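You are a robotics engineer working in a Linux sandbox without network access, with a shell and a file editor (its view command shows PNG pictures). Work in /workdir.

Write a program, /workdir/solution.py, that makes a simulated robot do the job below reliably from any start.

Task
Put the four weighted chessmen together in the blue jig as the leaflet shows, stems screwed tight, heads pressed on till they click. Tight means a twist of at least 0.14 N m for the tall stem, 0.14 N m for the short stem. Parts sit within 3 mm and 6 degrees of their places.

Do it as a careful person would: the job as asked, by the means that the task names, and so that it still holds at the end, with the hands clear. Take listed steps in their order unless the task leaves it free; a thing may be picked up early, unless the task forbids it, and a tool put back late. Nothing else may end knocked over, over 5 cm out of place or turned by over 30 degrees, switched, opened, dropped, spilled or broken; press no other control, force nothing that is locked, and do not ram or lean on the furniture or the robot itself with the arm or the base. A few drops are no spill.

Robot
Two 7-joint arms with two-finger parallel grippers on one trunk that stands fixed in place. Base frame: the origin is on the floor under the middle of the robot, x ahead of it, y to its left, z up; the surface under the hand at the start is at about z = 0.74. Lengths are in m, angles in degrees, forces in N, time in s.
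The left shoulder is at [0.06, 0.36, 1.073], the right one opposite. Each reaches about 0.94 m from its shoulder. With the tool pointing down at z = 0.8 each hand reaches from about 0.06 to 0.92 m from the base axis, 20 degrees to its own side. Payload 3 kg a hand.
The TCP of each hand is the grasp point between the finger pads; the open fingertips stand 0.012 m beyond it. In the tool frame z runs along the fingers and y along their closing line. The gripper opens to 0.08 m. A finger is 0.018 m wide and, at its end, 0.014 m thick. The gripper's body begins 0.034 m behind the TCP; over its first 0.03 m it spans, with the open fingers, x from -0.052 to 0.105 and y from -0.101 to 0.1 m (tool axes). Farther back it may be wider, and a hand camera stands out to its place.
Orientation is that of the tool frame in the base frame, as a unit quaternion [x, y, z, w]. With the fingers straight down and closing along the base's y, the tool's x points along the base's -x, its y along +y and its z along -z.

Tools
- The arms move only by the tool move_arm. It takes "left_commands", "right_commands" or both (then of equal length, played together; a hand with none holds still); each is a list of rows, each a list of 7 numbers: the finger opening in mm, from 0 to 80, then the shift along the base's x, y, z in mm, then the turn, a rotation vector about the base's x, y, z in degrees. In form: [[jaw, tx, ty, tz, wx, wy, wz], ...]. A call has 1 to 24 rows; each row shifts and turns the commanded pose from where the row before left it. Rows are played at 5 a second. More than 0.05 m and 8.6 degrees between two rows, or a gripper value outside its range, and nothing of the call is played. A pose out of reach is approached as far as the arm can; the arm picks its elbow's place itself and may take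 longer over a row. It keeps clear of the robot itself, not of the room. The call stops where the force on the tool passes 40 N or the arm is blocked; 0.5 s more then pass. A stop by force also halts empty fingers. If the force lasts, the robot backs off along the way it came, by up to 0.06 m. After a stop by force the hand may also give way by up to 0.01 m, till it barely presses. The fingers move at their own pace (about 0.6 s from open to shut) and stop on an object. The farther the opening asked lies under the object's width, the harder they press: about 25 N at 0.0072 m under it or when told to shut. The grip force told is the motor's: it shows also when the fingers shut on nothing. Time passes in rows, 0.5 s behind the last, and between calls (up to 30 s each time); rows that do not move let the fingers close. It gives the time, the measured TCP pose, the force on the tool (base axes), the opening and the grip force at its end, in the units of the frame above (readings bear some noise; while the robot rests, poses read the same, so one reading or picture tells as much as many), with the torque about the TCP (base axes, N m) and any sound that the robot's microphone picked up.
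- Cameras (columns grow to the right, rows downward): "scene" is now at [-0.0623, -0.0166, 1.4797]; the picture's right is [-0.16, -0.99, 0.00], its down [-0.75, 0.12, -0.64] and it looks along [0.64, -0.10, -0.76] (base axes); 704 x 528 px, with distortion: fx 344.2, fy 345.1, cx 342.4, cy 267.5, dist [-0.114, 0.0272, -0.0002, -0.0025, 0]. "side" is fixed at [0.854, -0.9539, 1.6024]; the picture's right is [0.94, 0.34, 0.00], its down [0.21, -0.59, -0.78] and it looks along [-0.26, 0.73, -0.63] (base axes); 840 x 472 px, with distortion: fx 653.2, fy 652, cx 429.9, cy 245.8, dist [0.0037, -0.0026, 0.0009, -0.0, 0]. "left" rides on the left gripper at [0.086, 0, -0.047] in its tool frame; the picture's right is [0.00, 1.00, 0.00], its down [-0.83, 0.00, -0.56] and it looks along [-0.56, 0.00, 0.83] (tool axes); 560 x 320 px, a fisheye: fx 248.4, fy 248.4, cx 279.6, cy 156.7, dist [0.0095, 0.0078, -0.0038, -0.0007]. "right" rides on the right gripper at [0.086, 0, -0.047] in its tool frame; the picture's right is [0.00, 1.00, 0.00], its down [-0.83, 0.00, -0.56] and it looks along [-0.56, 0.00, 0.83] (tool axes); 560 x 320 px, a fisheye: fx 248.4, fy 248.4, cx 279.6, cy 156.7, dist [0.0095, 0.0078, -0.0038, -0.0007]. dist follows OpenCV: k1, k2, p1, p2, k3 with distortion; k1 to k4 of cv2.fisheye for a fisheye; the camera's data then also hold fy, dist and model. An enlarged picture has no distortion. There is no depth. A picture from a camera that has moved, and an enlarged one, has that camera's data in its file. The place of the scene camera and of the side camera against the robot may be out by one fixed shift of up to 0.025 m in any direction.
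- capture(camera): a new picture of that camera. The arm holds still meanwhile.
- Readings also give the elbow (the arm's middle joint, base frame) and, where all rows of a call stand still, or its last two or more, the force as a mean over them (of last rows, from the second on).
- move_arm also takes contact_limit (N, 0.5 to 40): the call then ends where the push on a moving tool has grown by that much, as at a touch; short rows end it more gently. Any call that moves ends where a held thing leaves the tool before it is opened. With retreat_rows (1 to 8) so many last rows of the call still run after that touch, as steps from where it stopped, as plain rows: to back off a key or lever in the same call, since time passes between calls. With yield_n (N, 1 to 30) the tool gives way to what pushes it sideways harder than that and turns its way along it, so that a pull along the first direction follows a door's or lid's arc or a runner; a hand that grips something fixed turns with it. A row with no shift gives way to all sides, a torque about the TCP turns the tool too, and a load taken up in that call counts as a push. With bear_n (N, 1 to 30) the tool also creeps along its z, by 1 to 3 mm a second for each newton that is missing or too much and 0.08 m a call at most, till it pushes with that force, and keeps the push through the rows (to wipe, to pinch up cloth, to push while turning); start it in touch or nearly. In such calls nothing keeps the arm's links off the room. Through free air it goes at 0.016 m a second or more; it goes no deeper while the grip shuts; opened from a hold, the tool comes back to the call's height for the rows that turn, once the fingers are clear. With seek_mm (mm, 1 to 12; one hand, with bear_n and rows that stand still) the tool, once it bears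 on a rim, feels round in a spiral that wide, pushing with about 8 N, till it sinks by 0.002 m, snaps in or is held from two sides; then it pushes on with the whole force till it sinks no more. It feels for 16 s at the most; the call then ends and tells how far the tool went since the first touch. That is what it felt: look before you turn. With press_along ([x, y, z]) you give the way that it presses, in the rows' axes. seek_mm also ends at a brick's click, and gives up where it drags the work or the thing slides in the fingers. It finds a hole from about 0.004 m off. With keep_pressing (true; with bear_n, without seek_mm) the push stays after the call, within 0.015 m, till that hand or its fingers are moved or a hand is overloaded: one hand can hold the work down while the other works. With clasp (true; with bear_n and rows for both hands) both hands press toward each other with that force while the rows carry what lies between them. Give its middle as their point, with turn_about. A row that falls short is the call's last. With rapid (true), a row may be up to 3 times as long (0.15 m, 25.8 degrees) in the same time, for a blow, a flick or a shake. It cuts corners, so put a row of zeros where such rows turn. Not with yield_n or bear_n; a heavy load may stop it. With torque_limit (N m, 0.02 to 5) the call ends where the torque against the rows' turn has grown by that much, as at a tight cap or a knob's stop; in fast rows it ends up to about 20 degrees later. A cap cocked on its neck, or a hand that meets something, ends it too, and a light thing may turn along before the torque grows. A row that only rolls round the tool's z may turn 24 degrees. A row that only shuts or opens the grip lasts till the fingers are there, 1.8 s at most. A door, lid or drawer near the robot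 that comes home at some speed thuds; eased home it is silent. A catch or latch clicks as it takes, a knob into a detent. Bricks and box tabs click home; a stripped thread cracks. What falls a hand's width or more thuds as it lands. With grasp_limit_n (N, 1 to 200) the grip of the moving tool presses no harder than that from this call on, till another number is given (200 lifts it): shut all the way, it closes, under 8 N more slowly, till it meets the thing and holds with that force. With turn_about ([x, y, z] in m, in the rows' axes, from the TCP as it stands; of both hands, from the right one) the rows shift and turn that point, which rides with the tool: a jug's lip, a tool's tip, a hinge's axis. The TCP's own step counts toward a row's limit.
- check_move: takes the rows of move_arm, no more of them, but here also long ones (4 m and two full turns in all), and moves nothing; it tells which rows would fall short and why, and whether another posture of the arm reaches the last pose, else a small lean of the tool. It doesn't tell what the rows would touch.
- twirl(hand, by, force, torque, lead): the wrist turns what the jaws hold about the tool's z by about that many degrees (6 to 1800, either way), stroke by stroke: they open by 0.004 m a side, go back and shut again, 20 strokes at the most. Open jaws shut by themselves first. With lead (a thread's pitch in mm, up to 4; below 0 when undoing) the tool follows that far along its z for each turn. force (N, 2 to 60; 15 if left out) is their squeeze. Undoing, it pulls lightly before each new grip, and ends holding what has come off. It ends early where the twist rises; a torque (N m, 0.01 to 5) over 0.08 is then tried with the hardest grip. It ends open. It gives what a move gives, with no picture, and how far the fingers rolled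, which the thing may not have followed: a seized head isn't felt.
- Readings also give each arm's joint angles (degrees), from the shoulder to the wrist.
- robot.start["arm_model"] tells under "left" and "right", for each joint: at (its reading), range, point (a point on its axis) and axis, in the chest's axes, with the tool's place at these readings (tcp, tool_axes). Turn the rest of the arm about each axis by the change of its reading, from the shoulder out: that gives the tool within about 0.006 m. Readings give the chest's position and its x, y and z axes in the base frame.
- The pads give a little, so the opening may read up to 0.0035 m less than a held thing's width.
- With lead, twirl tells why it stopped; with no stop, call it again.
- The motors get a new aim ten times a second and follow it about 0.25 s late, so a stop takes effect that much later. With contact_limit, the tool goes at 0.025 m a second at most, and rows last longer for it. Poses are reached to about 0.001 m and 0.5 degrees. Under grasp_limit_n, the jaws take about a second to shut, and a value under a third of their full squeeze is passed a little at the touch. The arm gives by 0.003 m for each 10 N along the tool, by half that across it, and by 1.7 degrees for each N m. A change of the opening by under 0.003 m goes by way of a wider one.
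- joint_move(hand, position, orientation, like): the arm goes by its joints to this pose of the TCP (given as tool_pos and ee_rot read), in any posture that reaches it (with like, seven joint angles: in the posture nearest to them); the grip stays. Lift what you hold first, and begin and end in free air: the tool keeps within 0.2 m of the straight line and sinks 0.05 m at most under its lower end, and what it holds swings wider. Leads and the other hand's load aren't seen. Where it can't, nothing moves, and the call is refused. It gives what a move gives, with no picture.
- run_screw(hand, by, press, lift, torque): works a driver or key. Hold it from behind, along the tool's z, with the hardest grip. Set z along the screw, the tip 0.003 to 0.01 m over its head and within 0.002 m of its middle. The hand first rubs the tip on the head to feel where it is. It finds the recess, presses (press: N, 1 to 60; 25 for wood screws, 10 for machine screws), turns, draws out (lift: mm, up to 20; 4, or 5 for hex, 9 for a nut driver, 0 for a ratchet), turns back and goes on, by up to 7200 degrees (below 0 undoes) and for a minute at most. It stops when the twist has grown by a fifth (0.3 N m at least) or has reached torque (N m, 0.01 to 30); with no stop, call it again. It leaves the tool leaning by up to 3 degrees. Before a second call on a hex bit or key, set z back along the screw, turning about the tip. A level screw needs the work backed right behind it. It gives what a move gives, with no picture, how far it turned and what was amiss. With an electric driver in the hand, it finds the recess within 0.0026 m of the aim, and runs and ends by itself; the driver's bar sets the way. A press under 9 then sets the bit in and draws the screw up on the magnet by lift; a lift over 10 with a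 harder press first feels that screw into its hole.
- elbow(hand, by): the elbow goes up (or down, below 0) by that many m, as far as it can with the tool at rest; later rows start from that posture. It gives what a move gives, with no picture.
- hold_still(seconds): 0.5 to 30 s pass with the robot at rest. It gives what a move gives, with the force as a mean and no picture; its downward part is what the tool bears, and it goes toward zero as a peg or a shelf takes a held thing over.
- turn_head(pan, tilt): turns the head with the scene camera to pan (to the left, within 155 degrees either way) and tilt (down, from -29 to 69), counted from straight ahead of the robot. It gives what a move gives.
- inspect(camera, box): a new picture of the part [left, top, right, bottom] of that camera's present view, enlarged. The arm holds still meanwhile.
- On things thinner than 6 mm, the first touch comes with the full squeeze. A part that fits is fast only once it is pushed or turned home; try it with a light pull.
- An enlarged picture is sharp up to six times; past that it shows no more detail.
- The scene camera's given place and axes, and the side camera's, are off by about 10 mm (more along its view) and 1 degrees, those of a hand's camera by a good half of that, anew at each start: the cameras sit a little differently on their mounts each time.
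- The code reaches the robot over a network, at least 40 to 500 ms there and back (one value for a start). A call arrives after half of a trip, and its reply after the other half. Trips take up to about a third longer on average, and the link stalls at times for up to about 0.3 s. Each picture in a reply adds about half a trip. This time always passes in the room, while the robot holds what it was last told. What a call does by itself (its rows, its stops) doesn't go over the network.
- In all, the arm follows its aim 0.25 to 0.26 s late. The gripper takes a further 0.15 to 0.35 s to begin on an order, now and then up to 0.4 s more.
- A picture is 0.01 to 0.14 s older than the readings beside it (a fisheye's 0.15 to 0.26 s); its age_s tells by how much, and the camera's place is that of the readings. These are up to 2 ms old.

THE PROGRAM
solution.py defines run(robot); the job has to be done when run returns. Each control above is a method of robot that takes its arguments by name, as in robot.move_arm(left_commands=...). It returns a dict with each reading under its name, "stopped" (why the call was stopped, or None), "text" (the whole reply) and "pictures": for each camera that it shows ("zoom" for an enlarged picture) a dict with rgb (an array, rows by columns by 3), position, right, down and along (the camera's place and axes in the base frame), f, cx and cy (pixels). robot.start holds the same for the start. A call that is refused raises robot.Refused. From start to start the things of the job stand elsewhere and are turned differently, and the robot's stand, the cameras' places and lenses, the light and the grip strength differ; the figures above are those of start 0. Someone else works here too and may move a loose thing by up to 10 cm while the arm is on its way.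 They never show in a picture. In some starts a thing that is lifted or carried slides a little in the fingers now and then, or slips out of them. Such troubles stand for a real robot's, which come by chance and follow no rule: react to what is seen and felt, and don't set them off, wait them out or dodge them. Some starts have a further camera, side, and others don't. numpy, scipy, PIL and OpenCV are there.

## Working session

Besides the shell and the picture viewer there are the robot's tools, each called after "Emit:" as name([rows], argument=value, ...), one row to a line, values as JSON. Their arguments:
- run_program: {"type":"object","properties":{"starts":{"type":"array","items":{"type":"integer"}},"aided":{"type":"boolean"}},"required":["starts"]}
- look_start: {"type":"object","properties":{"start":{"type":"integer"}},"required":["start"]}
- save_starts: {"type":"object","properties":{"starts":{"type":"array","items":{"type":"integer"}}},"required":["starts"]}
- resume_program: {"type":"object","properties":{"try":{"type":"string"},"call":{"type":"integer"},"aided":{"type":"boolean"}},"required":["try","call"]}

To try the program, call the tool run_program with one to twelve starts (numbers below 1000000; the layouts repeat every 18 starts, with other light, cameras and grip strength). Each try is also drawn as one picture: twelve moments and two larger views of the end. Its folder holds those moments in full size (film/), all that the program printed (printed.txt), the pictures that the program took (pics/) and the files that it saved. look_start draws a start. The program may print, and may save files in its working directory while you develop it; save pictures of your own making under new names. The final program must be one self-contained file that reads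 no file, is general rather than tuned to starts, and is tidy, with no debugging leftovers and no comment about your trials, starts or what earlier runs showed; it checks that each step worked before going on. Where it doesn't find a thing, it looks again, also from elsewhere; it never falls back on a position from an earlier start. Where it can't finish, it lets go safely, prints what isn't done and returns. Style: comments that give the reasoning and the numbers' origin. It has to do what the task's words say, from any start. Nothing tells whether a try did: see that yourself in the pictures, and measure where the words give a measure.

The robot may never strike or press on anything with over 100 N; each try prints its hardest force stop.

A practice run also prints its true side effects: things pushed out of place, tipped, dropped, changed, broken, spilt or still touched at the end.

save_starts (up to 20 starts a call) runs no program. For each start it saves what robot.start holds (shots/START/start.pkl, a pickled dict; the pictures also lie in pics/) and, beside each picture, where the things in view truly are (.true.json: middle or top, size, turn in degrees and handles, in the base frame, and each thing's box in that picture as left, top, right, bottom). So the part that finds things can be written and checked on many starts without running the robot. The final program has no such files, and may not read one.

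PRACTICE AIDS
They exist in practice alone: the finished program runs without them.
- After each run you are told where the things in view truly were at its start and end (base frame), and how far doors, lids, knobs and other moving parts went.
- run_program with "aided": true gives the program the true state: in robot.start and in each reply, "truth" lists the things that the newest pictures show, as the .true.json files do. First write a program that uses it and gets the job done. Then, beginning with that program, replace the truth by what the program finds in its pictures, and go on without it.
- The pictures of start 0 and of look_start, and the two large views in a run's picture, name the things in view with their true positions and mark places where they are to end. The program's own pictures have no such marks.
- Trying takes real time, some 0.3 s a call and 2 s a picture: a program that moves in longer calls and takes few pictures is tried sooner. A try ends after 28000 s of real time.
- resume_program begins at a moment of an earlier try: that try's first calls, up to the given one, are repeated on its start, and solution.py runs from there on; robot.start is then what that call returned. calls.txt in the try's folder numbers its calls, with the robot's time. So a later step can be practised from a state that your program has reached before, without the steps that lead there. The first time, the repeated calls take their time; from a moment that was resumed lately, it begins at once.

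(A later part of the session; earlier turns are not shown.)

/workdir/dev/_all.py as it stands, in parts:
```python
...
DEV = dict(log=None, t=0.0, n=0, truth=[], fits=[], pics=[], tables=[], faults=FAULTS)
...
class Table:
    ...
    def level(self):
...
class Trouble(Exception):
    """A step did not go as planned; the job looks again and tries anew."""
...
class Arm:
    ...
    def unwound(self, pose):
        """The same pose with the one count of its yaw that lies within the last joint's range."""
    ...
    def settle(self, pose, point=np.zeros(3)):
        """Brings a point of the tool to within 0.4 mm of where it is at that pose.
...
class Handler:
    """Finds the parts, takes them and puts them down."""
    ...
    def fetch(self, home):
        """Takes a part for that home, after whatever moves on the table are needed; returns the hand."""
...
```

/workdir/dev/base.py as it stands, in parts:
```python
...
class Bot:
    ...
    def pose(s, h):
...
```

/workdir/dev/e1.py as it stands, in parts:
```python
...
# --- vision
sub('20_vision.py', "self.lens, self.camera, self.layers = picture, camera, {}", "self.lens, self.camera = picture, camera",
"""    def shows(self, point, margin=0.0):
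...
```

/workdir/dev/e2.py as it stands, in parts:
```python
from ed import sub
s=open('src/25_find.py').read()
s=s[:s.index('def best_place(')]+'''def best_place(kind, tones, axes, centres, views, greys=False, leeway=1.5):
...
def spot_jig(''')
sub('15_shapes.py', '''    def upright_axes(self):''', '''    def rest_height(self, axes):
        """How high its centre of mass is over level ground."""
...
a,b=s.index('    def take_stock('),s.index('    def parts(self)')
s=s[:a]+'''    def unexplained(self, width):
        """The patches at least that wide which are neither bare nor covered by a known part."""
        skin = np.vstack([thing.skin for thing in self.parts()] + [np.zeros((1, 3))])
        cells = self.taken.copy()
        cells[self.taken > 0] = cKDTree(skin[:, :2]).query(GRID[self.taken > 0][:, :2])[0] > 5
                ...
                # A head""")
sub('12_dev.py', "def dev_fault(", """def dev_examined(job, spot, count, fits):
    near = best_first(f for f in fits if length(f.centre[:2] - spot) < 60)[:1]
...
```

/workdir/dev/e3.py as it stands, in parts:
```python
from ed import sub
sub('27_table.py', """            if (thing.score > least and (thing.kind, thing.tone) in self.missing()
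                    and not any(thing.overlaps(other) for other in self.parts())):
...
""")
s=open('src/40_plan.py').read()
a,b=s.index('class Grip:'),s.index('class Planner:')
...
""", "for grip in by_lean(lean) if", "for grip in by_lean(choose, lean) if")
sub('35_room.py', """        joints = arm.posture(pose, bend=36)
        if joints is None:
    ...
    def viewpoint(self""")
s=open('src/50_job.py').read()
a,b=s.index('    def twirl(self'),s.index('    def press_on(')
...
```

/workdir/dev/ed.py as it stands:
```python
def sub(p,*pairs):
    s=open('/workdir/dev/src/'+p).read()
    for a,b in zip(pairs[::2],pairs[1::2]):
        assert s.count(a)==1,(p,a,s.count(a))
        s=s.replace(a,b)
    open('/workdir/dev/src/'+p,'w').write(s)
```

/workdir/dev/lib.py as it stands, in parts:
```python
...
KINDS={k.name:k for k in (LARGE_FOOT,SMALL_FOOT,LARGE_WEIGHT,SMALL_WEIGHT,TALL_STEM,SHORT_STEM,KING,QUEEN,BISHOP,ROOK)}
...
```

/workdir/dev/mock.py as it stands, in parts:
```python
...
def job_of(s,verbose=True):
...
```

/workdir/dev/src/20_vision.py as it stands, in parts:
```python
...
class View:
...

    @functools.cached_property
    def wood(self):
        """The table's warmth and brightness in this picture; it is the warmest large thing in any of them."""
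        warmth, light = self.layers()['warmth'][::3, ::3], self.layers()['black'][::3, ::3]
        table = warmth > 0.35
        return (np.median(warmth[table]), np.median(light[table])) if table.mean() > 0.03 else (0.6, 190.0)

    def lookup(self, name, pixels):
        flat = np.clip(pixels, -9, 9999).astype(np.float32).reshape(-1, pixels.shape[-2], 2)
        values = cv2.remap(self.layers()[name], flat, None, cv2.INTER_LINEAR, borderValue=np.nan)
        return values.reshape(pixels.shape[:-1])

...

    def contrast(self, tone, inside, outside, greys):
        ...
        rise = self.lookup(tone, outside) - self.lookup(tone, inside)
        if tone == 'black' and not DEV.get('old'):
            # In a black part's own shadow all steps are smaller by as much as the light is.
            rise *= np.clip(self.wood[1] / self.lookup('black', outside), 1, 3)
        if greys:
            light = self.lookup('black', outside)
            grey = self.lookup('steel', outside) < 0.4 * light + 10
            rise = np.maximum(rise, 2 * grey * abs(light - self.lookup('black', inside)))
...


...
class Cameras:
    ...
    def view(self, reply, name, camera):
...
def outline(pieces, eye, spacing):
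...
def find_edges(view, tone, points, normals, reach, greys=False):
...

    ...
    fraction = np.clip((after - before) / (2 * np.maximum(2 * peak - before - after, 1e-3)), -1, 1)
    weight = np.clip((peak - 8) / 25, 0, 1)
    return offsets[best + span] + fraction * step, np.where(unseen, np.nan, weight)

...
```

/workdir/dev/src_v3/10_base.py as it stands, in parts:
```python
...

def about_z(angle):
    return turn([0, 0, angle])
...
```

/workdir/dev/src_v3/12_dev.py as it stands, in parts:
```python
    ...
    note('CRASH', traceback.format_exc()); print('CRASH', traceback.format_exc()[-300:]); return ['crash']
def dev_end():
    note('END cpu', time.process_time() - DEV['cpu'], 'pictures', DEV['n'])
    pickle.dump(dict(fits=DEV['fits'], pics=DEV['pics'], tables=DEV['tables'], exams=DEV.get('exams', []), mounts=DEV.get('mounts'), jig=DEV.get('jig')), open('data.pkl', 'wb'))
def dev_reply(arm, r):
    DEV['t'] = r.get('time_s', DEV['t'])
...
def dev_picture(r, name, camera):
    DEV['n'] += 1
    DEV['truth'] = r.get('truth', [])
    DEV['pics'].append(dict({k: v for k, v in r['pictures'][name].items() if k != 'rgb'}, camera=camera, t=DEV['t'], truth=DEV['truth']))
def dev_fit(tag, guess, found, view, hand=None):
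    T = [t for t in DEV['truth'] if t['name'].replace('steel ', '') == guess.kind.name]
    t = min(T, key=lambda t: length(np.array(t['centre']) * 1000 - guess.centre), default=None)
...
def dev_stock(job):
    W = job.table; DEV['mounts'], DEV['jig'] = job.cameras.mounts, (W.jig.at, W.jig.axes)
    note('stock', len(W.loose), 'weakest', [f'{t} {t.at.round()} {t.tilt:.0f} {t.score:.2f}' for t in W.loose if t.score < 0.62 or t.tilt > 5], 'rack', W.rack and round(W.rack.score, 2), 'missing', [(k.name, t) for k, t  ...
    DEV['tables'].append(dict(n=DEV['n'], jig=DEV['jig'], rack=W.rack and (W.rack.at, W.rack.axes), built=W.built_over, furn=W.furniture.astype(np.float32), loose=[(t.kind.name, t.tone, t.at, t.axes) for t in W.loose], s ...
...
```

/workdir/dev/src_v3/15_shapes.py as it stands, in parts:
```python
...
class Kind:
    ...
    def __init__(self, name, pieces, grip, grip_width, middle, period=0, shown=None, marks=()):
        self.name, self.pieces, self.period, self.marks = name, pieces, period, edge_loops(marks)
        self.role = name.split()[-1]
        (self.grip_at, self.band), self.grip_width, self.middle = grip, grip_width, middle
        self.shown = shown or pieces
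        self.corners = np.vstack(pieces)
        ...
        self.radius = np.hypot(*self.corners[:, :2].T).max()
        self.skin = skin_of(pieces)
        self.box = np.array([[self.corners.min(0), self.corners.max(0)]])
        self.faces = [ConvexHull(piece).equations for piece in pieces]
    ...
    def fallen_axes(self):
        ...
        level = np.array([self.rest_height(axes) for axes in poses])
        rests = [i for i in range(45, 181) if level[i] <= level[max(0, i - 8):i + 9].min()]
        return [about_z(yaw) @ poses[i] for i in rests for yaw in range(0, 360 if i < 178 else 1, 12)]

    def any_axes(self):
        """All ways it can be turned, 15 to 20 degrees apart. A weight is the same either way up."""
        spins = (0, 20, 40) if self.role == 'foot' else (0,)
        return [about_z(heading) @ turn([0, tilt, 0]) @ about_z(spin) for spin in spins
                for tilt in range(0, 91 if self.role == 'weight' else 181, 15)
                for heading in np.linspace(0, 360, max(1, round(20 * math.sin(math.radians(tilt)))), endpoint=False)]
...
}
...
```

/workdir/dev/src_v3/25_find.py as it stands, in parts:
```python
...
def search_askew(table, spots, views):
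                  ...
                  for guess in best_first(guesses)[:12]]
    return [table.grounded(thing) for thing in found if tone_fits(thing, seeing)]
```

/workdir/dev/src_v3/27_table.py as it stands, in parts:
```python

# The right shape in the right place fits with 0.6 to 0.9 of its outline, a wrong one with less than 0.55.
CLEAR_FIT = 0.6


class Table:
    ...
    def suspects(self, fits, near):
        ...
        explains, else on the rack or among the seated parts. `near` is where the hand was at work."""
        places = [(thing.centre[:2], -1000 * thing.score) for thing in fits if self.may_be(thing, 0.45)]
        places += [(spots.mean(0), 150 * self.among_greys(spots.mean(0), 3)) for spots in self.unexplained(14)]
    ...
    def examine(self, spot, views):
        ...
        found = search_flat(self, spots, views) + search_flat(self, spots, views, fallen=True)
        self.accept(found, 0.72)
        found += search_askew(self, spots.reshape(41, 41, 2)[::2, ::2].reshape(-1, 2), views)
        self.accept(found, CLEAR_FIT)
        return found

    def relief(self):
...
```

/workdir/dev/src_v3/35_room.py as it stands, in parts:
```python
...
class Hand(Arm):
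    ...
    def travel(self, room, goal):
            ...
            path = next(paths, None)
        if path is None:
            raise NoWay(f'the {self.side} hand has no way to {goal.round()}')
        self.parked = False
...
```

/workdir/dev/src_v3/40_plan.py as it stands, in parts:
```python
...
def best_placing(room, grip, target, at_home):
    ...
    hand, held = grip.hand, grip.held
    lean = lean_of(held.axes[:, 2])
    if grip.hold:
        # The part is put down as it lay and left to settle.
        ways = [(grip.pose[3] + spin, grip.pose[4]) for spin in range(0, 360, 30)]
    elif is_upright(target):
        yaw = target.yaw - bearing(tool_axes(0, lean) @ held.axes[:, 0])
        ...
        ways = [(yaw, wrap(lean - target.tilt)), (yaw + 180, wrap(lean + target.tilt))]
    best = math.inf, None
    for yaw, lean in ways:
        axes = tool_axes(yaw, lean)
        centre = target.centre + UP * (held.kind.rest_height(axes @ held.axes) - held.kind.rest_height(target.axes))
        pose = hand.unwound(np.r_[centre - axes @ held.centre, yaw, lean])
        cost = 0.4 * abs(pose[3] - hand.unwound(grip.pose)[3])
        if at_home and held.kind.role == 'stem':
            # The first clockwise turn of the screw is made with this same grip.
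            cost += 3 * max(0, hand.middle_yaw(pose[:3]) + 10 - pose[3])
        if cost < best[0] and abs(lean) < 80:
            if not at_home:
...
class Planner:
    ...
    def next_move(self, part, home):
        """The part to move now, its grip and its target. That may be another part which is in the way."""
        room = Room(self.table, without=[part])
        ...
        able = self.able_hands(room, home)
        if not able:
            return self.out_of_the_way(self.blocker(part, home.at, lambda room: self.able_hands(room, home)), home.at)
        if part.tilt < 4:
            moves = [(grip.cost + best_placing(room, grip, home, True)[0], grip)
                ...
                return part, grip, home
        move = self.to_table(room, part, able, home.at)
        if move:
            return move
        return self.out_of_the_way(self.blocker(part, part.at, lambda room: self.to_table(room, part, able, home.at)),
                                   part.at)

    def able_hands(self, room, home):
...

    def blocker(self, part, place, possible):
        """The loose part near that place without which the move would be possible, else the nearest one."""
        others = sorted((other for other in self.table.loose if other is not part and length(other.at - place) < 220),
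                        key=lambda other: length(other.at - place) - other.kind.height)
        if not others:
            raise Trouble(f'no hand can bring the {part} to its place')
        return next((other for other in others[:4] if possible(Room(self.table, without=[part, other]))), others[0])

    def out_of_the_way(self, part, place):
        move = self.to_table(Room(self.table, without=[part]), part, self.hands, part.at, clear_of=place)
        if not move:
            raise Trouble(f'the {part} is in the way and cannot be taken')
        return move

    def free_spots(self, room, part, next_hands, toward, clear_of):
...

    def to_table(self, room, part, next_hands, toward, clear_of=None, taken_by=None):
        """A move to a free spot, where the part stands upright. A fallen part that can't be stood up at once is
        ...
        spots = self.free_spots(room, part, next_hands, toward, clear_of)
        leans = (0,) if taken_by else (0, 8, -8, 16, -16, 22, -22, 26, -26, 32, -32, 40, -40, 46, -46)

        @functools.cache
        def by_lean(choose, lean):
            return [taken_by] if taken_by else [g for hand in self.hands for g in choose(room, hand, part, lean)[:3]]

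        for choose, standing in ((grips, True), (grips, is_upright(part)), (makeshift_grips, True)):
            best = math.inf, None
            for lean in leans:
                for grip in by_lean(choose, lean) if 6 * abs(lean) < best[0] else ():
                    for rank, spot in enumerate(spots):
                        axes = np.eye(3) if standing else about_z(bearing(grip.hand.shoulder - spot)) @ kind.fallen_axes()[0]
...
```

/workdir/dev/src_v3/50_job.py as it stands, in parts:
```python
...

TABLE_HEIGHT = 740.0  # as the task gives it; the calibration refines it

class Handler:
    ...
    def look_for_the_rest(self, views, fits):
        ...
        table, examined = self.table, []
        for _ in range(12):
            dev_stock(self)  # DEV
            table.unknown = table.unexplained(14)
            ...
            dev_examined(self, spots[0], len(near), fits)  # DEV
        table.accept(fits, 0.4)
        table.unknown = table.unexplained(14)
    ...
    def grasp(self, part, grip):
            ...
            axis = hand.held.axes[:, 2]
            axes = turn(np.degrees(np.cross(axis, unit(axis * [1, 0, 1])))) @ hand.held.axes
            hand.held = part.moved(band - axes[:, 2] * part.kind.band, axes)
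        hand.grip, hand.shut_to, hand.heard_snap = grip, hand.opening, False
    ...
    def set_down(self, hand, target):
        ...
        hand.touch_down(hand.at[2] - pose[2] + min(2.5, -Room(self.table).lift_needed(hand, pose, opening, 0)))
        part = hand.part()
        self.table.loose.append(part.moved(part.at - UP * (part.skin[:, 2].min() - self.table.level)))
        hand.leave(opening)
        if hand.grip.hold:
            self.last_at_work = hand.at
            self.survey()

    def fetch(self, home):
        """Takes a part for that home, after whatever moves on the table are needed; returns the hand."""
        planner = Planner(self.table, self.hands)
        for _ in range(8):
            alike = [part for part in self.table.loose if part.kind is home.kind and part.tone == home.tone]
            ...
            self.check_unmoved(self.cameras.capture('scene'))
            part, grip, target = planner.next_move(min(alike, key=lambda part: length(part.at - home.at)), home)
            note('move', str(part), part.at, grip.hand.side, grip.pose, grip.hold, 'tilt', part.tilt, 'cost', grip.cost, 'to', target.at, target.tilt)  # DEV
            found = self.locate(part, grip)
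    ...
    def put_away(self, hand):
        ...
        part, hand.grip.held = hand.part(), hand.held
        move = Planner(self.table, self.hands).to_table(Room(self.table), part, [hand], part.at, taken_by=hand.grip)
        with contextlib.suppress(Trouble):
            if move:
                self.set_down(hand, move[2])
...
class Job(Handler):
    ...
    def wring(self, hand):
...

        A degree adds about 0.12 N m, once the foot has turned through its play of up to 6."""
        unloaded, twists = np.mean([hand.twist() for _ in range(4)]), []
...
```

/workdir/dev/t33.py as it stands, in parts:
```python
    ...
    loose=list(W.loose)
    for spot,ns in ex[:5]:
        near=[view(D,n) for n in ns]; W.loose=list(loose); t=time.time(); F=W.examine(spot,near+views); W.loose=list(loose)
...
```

```bash
cd /workdir/dev; pkill -f t33.py; python3 - <<'E'
from ed import sub
sub('20_vision.py','''        if tone == 'black' and not DEV.get('old'):
            # In a black part's own shadow all steps are smaller by as much as the light is.
            rise *= np.clip(self.wood[1] / self.lookup('black', outside), 1, 3)
''','',
'''    weight = np.clip((peak - 8) / 25, 0, 1)
''','''    if tone == 'black' and not DEV.get('old'):
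        # In a black part's own shadow all steps are smaller by as much as the light is.
        light = view.lookup('black', pixels[np.arange(len(best)), best + 2 * span])
        peak = peak * np.clip(view.wood[1] / (np.nan_to_num(light) + 1), 1, 3)
    weight = np.clip((peak - 8) / 25, 0, 1)
''')
E
sed -i 's/for spot,ns in ex\[:5\]/for spot,ns in ex[:3]/' t33.py
export OMP_NUM_THREADS=1; (timeout 570 python3 t33.py ablhgi > /tmp/a.txt 2>&1 &); sleep 1; timeout 500 python3 t35.py 1 2 4 8 12 16 | grep -v ', 1) '; while pgrep -f t33.py >/dev/null; do sleep 5; done; cut -c1-170 /tmp/a.txt | grep -v 's $'
```

```text
('at home', 'foot', 0) 12 score min/mean 0.62 0.66 ghost max 0.49 shift [-0.01 -0.02 -0.04] [0.11 0.24 0.28] err sd [0.88 0.99 0.36]
('at home', 'head', 0) 9 score min/mean 0.63 0.71 ghost max 0.42 shift [-0.03  0.08 -0.1 ] [0.16 0.26 0.32] err sd [0.8  0.34 0.38]
('at home', 'stem', 0) 8 score min/mean 0.74 0.80 ghost max 0.41 shift [ 0.01  0.03 -0.  ] [0.04 0.11 0.1 ] err sd [0.83 0.45 0.2 ]
('final', 'head', 0) 4 score min/mean 0.71 0.74 ghost max 0.32 shift [-0.01  0.    0.01] [0.02 0.01 0.02] err sd [0.49 0.17 0.51]
('in hand', 'foot', 0) 15 score min/mean 0.31 0.73 ghost max 0.31 shift [-0.13 -0.58  0.1 ] [3.1  1.84 4.  ] err sd [0.71 1.22 1.16]
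('in hand', 'head', 0) 6 score min/mean 0.31 0.60 ghost max 0.39 shift [0.13 0.04 0.15] [0.42 0.24 0.64] err sd [0.9  1.06 0.48]
('in hand', 'stem', 0) 12 score min/mean 0.26 0.65 ghost max 0.48 shift [-0.5  -0.04  0.1 ] [1.16 1.6  3.01] err sd [0.85 0.71 0.85]
('locate', 'foot', 0) 16 score min/mean 0.75 0.85 ghost max 0.16 shift [ 0.06 -0.03 -0.  ] [0.7  0.72 0.03] err sd [1.02 0.77 0.23]
('locate', 'head', 0) 5 score min/mean 0.67 0.82 ghost max 0.21 shift [ 0.01 -0.01 -0.  ] [0.02 0.04 0.01] err sd [1.32 0.4  0.26]
('locate', 'stem', 0) 12 score min/mean 0.84 0.91 ghost max 0.26 shift [ 0.    0.01 -0.  ] [0.02 0.05 0.  ] err sd [0.95 0.45 0.21]
a ('13', 1, 0) [('small foot', 'black')]
  stock 0.60/0.59 0.62/0.56 0.69/0.79 0.69/0.67 | rest small f[623. 209.]0.57/0.55 rook he[477. -65.]0.44/0.50 bishop [505.  -4.]0.38/0.36 small f[737. 382.]0.37/0.39
   [623.1 209. ] 9s small foot [623. 209. 750.] 2 0.58/0.87 | small foot [623. 209. 749.] 2 0.58/0.87 | small foot [623. 209. 750.] 2 0.58/0.87
b ('13', 99, 0) []
  stock 0.60/0.58 0.61/0.56 0.62/0.65 0.67/0.60 | rest rook he[477. -65.]0.49/0.52 bishop [505.  -4.]0.37/0.40 small f[509. 332.]0.34/0.38 small f[735. 383.]0.33/0.43
l ('14', 165, 8) [('short stem', 'black')]
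  stock 0.71/0.64 0.74/0.67 0.78/0.85 0.78/0.78 | rest bishop [507. 115.]0.36/0.40 rook he[ 669. -313.]0.36/0.48 short s[ 549. -278.]0.35/0.35 king he[719. 168.]0.31/0.33
   [ 560.1 -165.1] 7s short stem [ 574. -200.  768.] 44 0.17/0.18
   [ 574.8 -229.4] 5s short stem [ 574. -228.  755.] 96 0.55/0.76 | short stem [ 574. -228.  755.] 96 0.55/0.76 | short stem [ 574. -228.  755.] 96 0.55/0.76
h ('9', 193, 2) [('large foot', 'black')]
  stock 0.62/0.64 0.70/0.78 0.71/0.77 0.75/0.77 | rest bishop [747. 149.]0.47/0.45 rook he[ 431. -180.]0.41/0.46 queen h[663.  17.]0.33/0.31 large w[561. -87.]0.32/0.36
   [679.8 -25.7] 14s large foot [675. -27. 764.] 91 0.53/0.82 | large foot [675. -27. 764.] 91 0.53/0.81 | large foot [675. -27. 764.] 91 0.53/0.82
   [696.2  25.6] 15s large foot [671. -15. 772.] 34 0.18/0.20 | large foot [667. -16. 775.] 151 0.18/0.20 | large foot [671. -15. 772.] 147 0.18/0.20
g ('9', 99, 2) [('rook head', 'black'), ('large foot', 'black')]
  stock 0.73/0.78 0.77/0.80 0.78/0.78 0.79/0.86 | rest rook he[661.   3.]0.53/0.56 rook he[661.   3.]0.51/0.52 bishop [747. 149.]0.46/0.44 rook he[ 431. -180.]0.43/0.47
   [660.8   2.6] 15s large foot [665. -38. 764.] 119 0.64/0.81 | large foot [665. -38. 764.] 119 0.63/0.80 | large foot [665. -38. 764.] 119 0.63/0.80
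   [665.1 -38.4] 16s rook head [661.   4. 755.] 0 0.57/0.71 | rook head [661.   3. 755.] 2 0.57/0.68 | rook head [661.   3. 755.] 2 0.56/0.69
   [676.6 -67.6] 22s large foot [665. -38. 764.] 120 0.56/0.79 | large foot [665. -38. 764.] 120 0.56/0.79 | large foot [665. -38. 764.] 120 0.56/0.79
i ('6', 96, 8) [('short stem', 'black')]
  stock 0.64/0.64 0.68/0.70 0.70/0.76 0.74/0.79 | rest rook he[582. 171.]0.42/0.49 bishop [ 501. -228.]0.40/0.40 bishop [605.   1.]0.34/0.35 short s[ 711. -205.]0.32/0.31
   [596.7 -50.9] 7s short stem [597. -48. 763.] 113 0.52/0.79 | short stem [597. -48. 763.] 114 0.52/0.77 | short stem [597. -48. 763.] 113 0.52/0.79
```

```bash
cd /workdir/dev; python3 - <<'E'
from ed import sub
sub('20_vision.py',"if tone == 'black' and not DEV.get('old'):","if tone == 'black':")
sub('10_base.py','''def about_z(angle):''','''def swing(a, b):
    """The matrix of the shortest turn from direction a to direction b."""
    hinge = np.cross(a, b)
    return turn(unit(hinge) * math.degrees(math.atan2(length(hinge), a @ b)))


def about_z(angle):''')
sub('15_shapes.py','''        self.skin = skin_of(pieces)
''','''        # Let go at little more than half of the tilt that would tip it over, it drops back on its underside.
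        underside = self.corners[self.corners[:, 2] == 0]
        self.safe_tilt = 0.55 * math.degrees(math.atan2(underside[:, 1].max(), middle))
        self.skin = skin_of(pieces)
''')
sub('27_table.py','''# The right shape in the right place fits with 0.6 to 0.9 of its outline, a wrong one with less than 0.55.
CLEAR_FIT = 0.6
''','''# The right shape in the right pose fits with 0.5 to 0.9 of its outline. A like shape, or the right one in a
# wrong pose, reaches 0.55, and anything else 0.35. So a fair fit counts only when all poses have been tried.
CLEAR_FIT, FAIR_FIT, POOR_FIT = 0.6, 0.43, 0.36
''','self.may_be(thing, 0.45)','self.may_be(thing, FAIR_FIT)',
'''        self.accept(found, 0.72)
        found += search_askew(self, spots.reshape(41, 41, 2)[::2, ::2].reshape(-1, 2), views)
        self.accept(found, CLEAR_FIT)
        return found
''','''        self.accept(found, CLEAR_FIT + 0.1)
        found += search_askew(self, spots.reshape(41, 41, 2)[::2, ::2].reshape(-1, 2), views)
        self.accept([thing for thing in found if abs(thing.centre[:2] - spot).max() < 45], FAIR_FIT)
        return found
''')
sub('25_find.py','''    return [table.grounded(thing) for thing in found if tone_fits(thing, seeing)]''','''    for thing in found:
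        thing.score -= 0.04  # what the greater freedom alone gains over a part that rests on level ground
    return [table.grounded(thing) for thing in found if tone_fits(thing, seeing)]''')
sub('50_job.py','table.accept(fits, 0.4)','table.accept(fits, POOR_FIT)',
'''            axes = turn(np.degrees(np.cross(axis, unit(axis * [1, 0, 1])))) @ hand.held.axes
''','''            axes = swing(axis, axis * [1, 0, 1]) @ hand.held.axes
''','''        part = hand.part()
        self.table.loose.append(part.moved(part.at - UP * (part.skin[:, 2].min() - self.table.level)))
        hand.leave(opening)
        if hand.grip.hold:
            self.last_at_work = hand.at
            self.survey()
''','''        part = hand.part()
        hand.leave(opening)
        if hand.grip.hold:
            self.last_at_work = hand.at
            self.survey()
        else:
            # It settles by tipping about its lowest point.
            low, spin = min(part.skin, key=lambda point: point[2]), swing(part.axes[:, 2], target.axes[:, 2])
            part = part.moved(low + spin @ (part.at - low), spin @ part.axes)
            self.table.loose.append(part.moved(part.at - UP * (part.skin[:, 2].min() - self.table.level)))
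''','''        A degree adds about 0.12 N m, once the foot has turned through its play of up to 6."""''','''        A degree adds about 0.12 N m, once the foot has turned through its play of up to 6. What the fingers
        can pass on before they slip varies round the collar by 0.1 N m either way, so they go on for a while."""''',
'for _ in range(12):\n            stopped','for _ in range(40):\n            stopped',
"''TABLE_HEIGHT''"[2:-2]+" = 740.0","TABLE_HEIGHT = 740.0")
sub('35_room.py','''        if path is None:
            raise NoWay''','''        if path is None and not (self.held or self.parked):
            self.park()
            return self.travel(room, goal)
        if path is None:
            raise NoWay''')
sub('40_plan.py','''    lean = lean_of(held.axes[:, 2])
    if grip.hold:
        # The part is put down as it lay and left to settle.
        ways = [(grip.pose[3] + spin, grip.pose[4]) for spin in range(0, 360, 30)]
''','''    lean = lean_of(held.axes[:, 2])
    if grip.hold:
        # The part is put down as it lay and left to settle.
        ways = [(grip.pose[3] + spin, grip.pose[4]) for spin in range(0, 360, 30)]
''','''    best = math.inf, None
    for yaw, lean in ways:
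        axes = tool_axes(yaw, lean)
''','''    # The hand can't lie flat on the table; a fallen part is raised as far as it can be and tips the rest itself.
    rest = held.kind.safe_tilt if is_upright(target) else 15
    ways = [(yaw, lean - math.copysign(short, lean), short) for short in (0, rest / 2, rest) for yaw, lean in ways
            if not short or abs(lean) > 45 and not (at_home or grip.hold)]
    best = math.inf, None
    for yaw, lean, short in ways:
        axes = tool_axes(yaw, lean)
''','''        cost = 0.4 * abs(pose[3] - hand.unwound(grip.pose)[3])
''','''        cost = 0.4 * abs(pose[3] - hand.unwound(grip.pose)[3]) + 300 * short / rest
''','''        if cost < best[0] and abs(lean) < 80:''','''        if cost + 6 * abs(lean) < best[0] and abs(lean) < 75:''',
'''        if not able:
            return self.out_of_the_way(self.blocker(part, home.at, lambda room: self.able_hands(room, home)), home.at)
''','''        if not able:
            return self.make_room(part, home.at, [lambda room: self.able_hands(room, home)])
''','''        move = self.to_table(room, part, able, home.at)
        if move:
            return move
        return self.out_of_the_way(self.blocker(part, part.at, lambda room: self.to_table(room, part, able, home.at)),
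                                   part.at)
''','''        return self.make_room(part, part.at, [
            functools.partial(self.to_table, part=part, next_hands=able, toward=home.at, choose=choose)
            for choose in (grips, makeshift_grips)])
''','''    def blocker(self, part, place, possible):
        """The loose part near that place without which the move would be possible, else the nearest one."""
        others = sorted((other for other in self.table.loose if other is not part and length(other.at - place) < 220),
                        key=lambda other: length(other.at - place) - other.kind.height)
        if not others:
            raise Trouble(f'no hand can bring the {part} to its place')
        return next((other for other in others[:4] if possible(Room(self.table, without=[part, other]))), others[0])

    def out_of_the_way(self, part, place):
        move = self.to_table(Room(self.table, without=[part]), part, self.hands, part.at, clear_of=place)
        if not move:
            raise Trouble(f'the {part} is in the way and cannot be taken')
        return move
''','''    def make_room(self, part, place, plans):
        """The move of the first plan that works, or else of a neighbour of that place which alone bars it.
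        Where no single neighbour is to blame, the nearest one goes."""
        others = sorted((other for other in self.table.loose if other is not part and length(other.at - place) < 220),
                        key=lambda other: length(other.at - place) - other.kind.height)[:4]
        for plan in plans:
            move = plan(Room(self.table, without=[part]))
            for other in others:
                if not move and plan(Room(self.table, without=[part, other])):
                    move = self.out_of_the_way(other, place)
            if move:
                return move
        return next(filter(None, (self.out_of_the_way(other, place) for other in others)), None)

    def out_of_the_way(self, part, place):
        room = Room(self.table, without=[part])
        return (self.to_table(room, part, self.hands, part.at, grips, place)
                or self.to_table(room, part, self.hands, part.at, makeshift_grips, place))
''','''        """The part to move now, its grip and its target. That may be another part which is in the way."""''',
'''        """The part to move now, its grip and its target, or None. It may be another part, which is in the way."""''',
'''    def to_table(self, room, part, next_hands, toward, clear_of=None, taken_by=None):''','''    def to_table(self, room, part, next_hands, toward, choose, clear_of=None):''',
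'''        leans = (0,) if taken_by else (0, 8, -8, 16, -16, 22, -22, 26, -26, 32, -32, 40, -40, 46, -46)

        @functools.cache
        def by_lean(choose, lean):
            return [taken_by] if taken_by else [g for hand in self.hands for g in choose(room, hand, part, lean)[:3]]

        for choose, standing in ((grips, True), (grips, is_upright(part)), (makeshift_grips, True)):
            best = math.inf, None
            for lean in leans:
                for grip in by_lean(choose, lean) if 6 * abs(lean) < best[0] else ():
''','''
        @functools.cache
        def by_lean(lean):
            return [grip for hand in self.hands for grip in choose(room, hand, part, lean)[:3]]

        for standing in (True,) if is_upright(part) else (True, False):
            best = math.inf, None
            for lean in 0, 8, -8, 16, -16, 22, -22, 26, -26, 32, -32, 40, -40, 46, -46:
                for grip in by_lean(lean) if 6 * abs(lean) < best[0] else ():
''')
sub('50_job.py','''            part, grip, target = planner.next_move(min(alike, key=lambda part: length(part.at - home.at)), home)
''','''            move = planner.next_move(min(alike, key=lambda part: length(part.at - home.at)), home)
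            if not move:
                raise Trouble(f'no hand can bring the {home} to its place')
            part, grip, target = move
''','''        move = Planner(self.table, self.hands).to_table(Room(self.table), part, [hand], part.at, taken_by=hand.grip)
''','''        move = Planner(self.table, self.hands).to_table(
            Room(self.table), part, [hand], part.at, lambda room, by, part, lean: [hand.grip] * (by is hand and not lean))
''')
sub('12_dev.py','''def dev_end():
    note('END cpu', time.process_time() - DEV['cpu'], 'pictures', DEV['n'])
''','''def dev_end():
    note('END cpu', time.process_time() - DEV['cpu'], 'pictures', DEV['n']); dev_dump()
def dev_dump():
''','''    DEV['truth'] = r.get('truth', [])
    DEV['pics'].append(dict({k: v for k, v in r['pictures'][name].items() if k != 'rgb'}, camera=camera, t=DEV['t'], truth=DEV['truth']))
''','''    DEV['truth'] = r.get('truth', [])
    DEV['pics'].append(dict({k: v for k, v in r['pictures'][name].items() if k != 'rgb'}, camera=camera, t=DEV['t'], truth=DEV['truth']))
    if DEV['n'] % 40 == 0: dev_dump()
''',", [p.mean(0).round() for p in W.unknown])",")")
E
sed -n '/^class Planner/,$p' src/40_plan.py
```

```text
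class Planner:
    """Plans one move of a part at a time: home to the jig if it can, else to a better place on the table."""

    def __init__(self, table, hands):
        self.table, self.hands = table, hands

    def next_move(self, part, home):
        """The part to move now, its grip and its target, or None. It may be another part, which is in the way."""
        room = Room(self.table, without=[part])
        in_the_way = [other for other in self.table.loose
                      if other is not part and np.hypot(*(other.skin - home.at)[:, :2].T).min() < home.kind.radius + 3]
        if in_the_way:
            return self.out_of_the_way(in_the_way[0], home.at)
        able = self.able_hands(room, home)
        if not able:
            return self.make_room(part, home.at, [lambda room: self.able_hands(room, home)])
        if part.tilt < 4:
            moves = [(grip.cost + best_placing(room, grip, home, True)[0], grip)
                     for hand in able for grip in grips(room, hand, part, 0)[:8]]
            cost, grip = min(moves, key=lambda move: move[0], default=(math.inf, None))
            if cost < 700:
                return part, grip, home
        return self.make_room(part, part.at, [
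            functools.partial(self.to_table, part=part, next_hands=able, toward=home.at, choose=choose)
            for choose in (grips, makeshift_grips)])

    def able_hands(self, room, home):
        """The hands that can put the part home straight from above, with ease if there are such."""
        costs = [best_placing(room, Grip(hand, home, home.yaw, 0), home, True)[0] for hand in self.hands]
        return [hand for hand, cost in zip(self.hands, costs) if cost < min(costs) + 250]

    def make_room(self, part, place, plans):
        """The move of the first plan that works, or else of a neighbour of that place which alone bars it.
        Where no single neighbour is to blame, the nearest one goes."""
        others = sorted((other for other in self.table.loose if other is not part and length(other.at - place) < 220),
                        key=lambda other: length(other.at - place) - other.kind.height)[:4]
        for plan in plans:
            move = plan(Room(self.table, without=[part]))
            for other in others:
                if not move and plan(Room(self.table, without=[part, other])):
                    move = self.out_of_the_way(other, place)
            if move:
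                return move
        return next(filter(None, (self.out_of_the_way(other, place) for other in others)), None)

    def out_of_the_way(self, part, place):
        room = Room(self.table, without=[part])
        return (self.to_table(room, part, self.hands, part.at, grips, place)
                or self.to_table(room, part, self.hands, part.at, makeshift_grips, place))

    def free_spots(self, room, part, next_hands, toward, clear_of):
        """Bare places on the table that one of the next hands reaches with ease, the handiest first."""
        bare = cv2.dilate(self.table.built_over, disc(160)) == 0
        spots = (GRID + UP * self.table.level)[::12, ::12][bare[::12, ::12]]
        reach = np.array([np.hypot(*(spots - hand.shoulder)[:, :2].T) for hand in next_hands])
        gap = room.tree.query(spots[:, :2])[0] - part.kind.radius
        # Parts lie from 340 ahead and within 520 to either side, so the table's edges are farther out.
        good = ((reach > 500) & (reach < 720)).any(0) & (gap > 30) & (spots[:, 0] > 400) & (abs(spots[:, 1]) < 480)
        if clear_of is not None:
            good &= np.linalg.norm(spots - clear_of, axis=1) > 160
        cost = (np.linalg.norm(spots - part.at, axis=1) + np.linalg.norm(spots - toward, axis=1)
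                - 4 * np.minimum(gap, 100))
        chosen = []
        for spot in spots[good][np.argsort(cost[good])]:
            if len(chosen) < 6 and all(length(spot - other) > 70 for other in chosen):
                chosen.append(spot)
        return chosen

    def to_table(self, room, part, next_hands, toward, choose, clear_of=None):
        """A move to a free spot, where the part stands upright. A fallen part that can't be stood up at once is
        laid there with its top toward the arm, which suits the next move."""
        kind = part.kind
        spots = self.free_spots(room, part, next_hands, toward, clear_of)

        @functools.cache
        def by_lean(lean):
            return [grip for hand in self.hands for grip in choose(room, hand, part, lean)[:3]]

        for standing in (True,) if is_upright(part) else (True, False):
            best = math.inf, None
            for lean in 0, 8, -8, 16, -16, 22, -22, 26, -26, 32, -32, 40, -40, 46, -46:
                for grip in by_lean(lean) if 6 * abs(lean) < best[0] else ():
                    for rank, spot in enumerate(spots):
                        axes = np.eye(3) if standing else about_z(bearing(grip.hand.shoulder - spot)) @ kind.fallen_axes()[0]
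                        target = part.moved(spot - UP * (kind.corners @ axes[2]).min(), axes)
                        cost = grip.cost + 40 * rank
                        if cost < best[0]:
                            cost += best_placing(room, grip, target, False)[0]
                        if cost < best[0]:
                            best = cost, (part, grip, target)
            if best[1]:
                return best[1]
        return None
```

```bash
cd /workdir/dev; python3 - <<'E'
from ed import sub
sub('15_shapes.py','''        rests = [i for i in range(45, 181) if level[i] <= level[max(0, i - 8):i + 9].min()]
''','''        rests = [i for i in range(45, self.most_tilt + 1) if level[i] <= level[i - 8:i + 9].min()]
''','''        """All ways it can be turned, 15 to 20 degrees apart. A weight is the same either way up."""''','''        """All ways it can be turned, 15 to 20 degrees apart."""''',
'''for tilt in range(0, 91 if self.role == 'weight' else 181, 15)''','''for tilt in range(0, self.most_tilt + 1, 15)''',
'''        self.role = name.split()[-1]
''','''        self.role = name.split()[-1]
        self.most_tilt = 90 if self.role == 'weight' else 180  # a weight is the same either way up
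''')
E
cat > t36.py <<'E'
from mock import *
rng=np.random.default_rng(int(sys.argv[1]))
names={k:(n,i) for n,(_,_,ks) in CHESSMEN.items() for i,k in enumerate(ks)}
for kname in sys.argv[2:]:
  k=KINDS[kname.replace('_',' ')]
  for ax in k.fallen_axes()[::30]:
    J=job_of(int(rng.choice([0,1,3,11])),False); name,stage=names[k]; W=J.table
    for st in range(stage):
        for n in CHESSMEN:
            h=W.home(n,st); W.seated[n].append(h); W.loose.remove(next(p for p in W.loose if p.kind is h.kind and p.tone==h.tone))
    home=W.home(name,stage)
    for p in [p for p in W.loose if p.kind is k and p.tone==home.tone]: W.loose.remove(p)
    room=Room(W)
    while True:
        c=W.jig.place([rng.uniform(-230,230),rng.uniform(-120,140),0])
        if room.tree.query(c[:2])[0]>max(k.radius,k.height/2)+3: break
    a=about_z(rng.uniform(0,360))@ax; p=Thing(k,home.tone,c,a); p.at=c-a[:,2]*k.height/2*[1,1,0]-UP*(k.corners@a[2]).min(); W.loose.append(p)
    log=[]; sd=J.set_down
    def set_down(hand,target):
        g=hand.grip; pl=Handler.carry; 
        def carry(s,h,t,ah):
            r=pl(s,h,t,ah); log.append(f'{g.held.kind.name if g.held.kind is not k else ""}{h.side[0]}{g.pose[4]:.0f}>{r[4]:.0f}{"H" if g.hold else ""} tilt {g.held.from_frame(r[:3],tool_axes(*r[3:])).tilt:.0f}'); return r
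        J.carry=lambda *a: carry(J,*a)
        def survey():
            W.loose.append(W.grounded(last.moved(target.centre-last.axes[:,2]*last.kind.middle+UP*(last.kind.rest_height(last.axes)-last.kind.rest_height(target.axes)))))
        last=hand.part(); J.survey=survey
        sd(hand,target); del J.carry
    J.set_down=set_down; t=time.process_time()
    try: J.fetch(home); r='ok'
    except Trouble as e: r=str(e)
    print(k.name,round(p.tilt),'safe',round(k.safe_tilt),W.jig.local(c)[:2].round(),log,r,'cpu',round(time.process_time()-t),flush=True)
E
export OMP_NUM_THREADS=1; (timeout 570 python3 t36.py 1 small_foot large_foot small_weight large_weight short_stem tall_stem > /tmp/a.txt 2>&1 &); sleep 1; timeout 570 python3 t36.py 2 rook_head bishop_head queen_head king_head > /tmp/b.txt 2>&1;  while pgrep -f t36.py >/dev/null; do sleep 3; done; cat /tmp/a.txt /tmp/b.txt | cut -c1-250
```

```text
small foot 90 safe 38 [-217.   76.] ['r-8>-8 tilt 90', 'r22>-30 tilt 38'] ok cpu 34
small foot 129 safe 38 [-78.  85.] ['r0>0H tilt 129', 'l32>-59 tilt 38'] ok cpu 20
small foot 180 safe 38 [ -7. 135.] ['tall steml0>0 tilt 0', 'r26>-49 tilt 105', 'r22>-49 tilt 19'] ok cpu 136
large foot 90 safe 39 [216.  14.] ['small footl0>-0 tilt 0', 'l16>-35 tilt 39'] ok cpu 51
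large foot 134 safe 39 [-201.   47.] ['r0>-44 tilt 90'] the right hand has no way to [ 401. -206.  844.   24.   16.] cpu 60
large foot 180 safe 39 [ 5. 76.] ['l22>-53 tilt 105', 'l26>-45 tilt 19'] ok cpu 74
rook head 90 safe 20 [-93.  92.] ['r0>0 tilt 90', 'r16>-54 tilt 20'] ok cpu 48
rook head 180 safe 20 [46. 69.] ['queen headr0>-0 tilt 0', 'r26>-49 tilt 105', 'r16>-54 tilt 20'] ok cpu 64
bishop head 91 safe 18 [215.  58.] ['l26>-56 tilt 9'] ok cpu 37
```

```bash
cd /workdir; ls; ls dev dev/src; wc -l dev/src/*; free -g; nproc
```

```text
data
dev
pics
runs
shots
solution.py
start0
tools_montage.py
tools_stats.py
tools_stats2.py
dev:
_all.py
base.py
build.py
c1.py
conv16.py
data.py
e1.py
e2.py
e3.py
e4.py
e5.py
e6.py
e7.py
e8.py
ed.py
hand_old.py
jigfit.py
k008.npy
keep.sh
lg.sh
lib.py
mk_tables.py
mock.py
mont.py
rect.py
rp.py
showlog.sh
src
src_v1
src_v2
src_v3
t1.py
t10.py
t11.py
t12.py
t13.py
t14.py
t15.py
t16.py
t17.py
t18.py
t19.py
t2.py
t20.py
t21.py
t22.py
t3.py
t30.py
t31.py
t32.py
t33.py
t34.py
t35.py
t36.py
t4.py
t5.py
t6.py
t7.py
t8.py
t9.py
truth.py

dev/src:
10_base.py
12_dev.py
15_shapes.py
20_vision.py
25_find.py
27_table.py
30_arm.py
35_room.py
40_plan.py
50_job.py
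60_dev.py
    63 dev/src/10_base.py
    54 dev/src/12_dev.py
   213 dev/src/15_shapes.py
   320 dev/src/20_vision.py
   120 dev/src/25_find.py
   153 dev/src/27_table.py
   148 dev/src/30_arm.py
   180 dev/src/35_room.py
   201 dev/src/40_plan.py
   508 dev/src/50_job.py
    50 dev/src/60_dev.py
  2010 total
               total        used        free      shared  buff/cache   available
Mem:               3           0           3           0           0           3
Swap:              0           0           0
2
```

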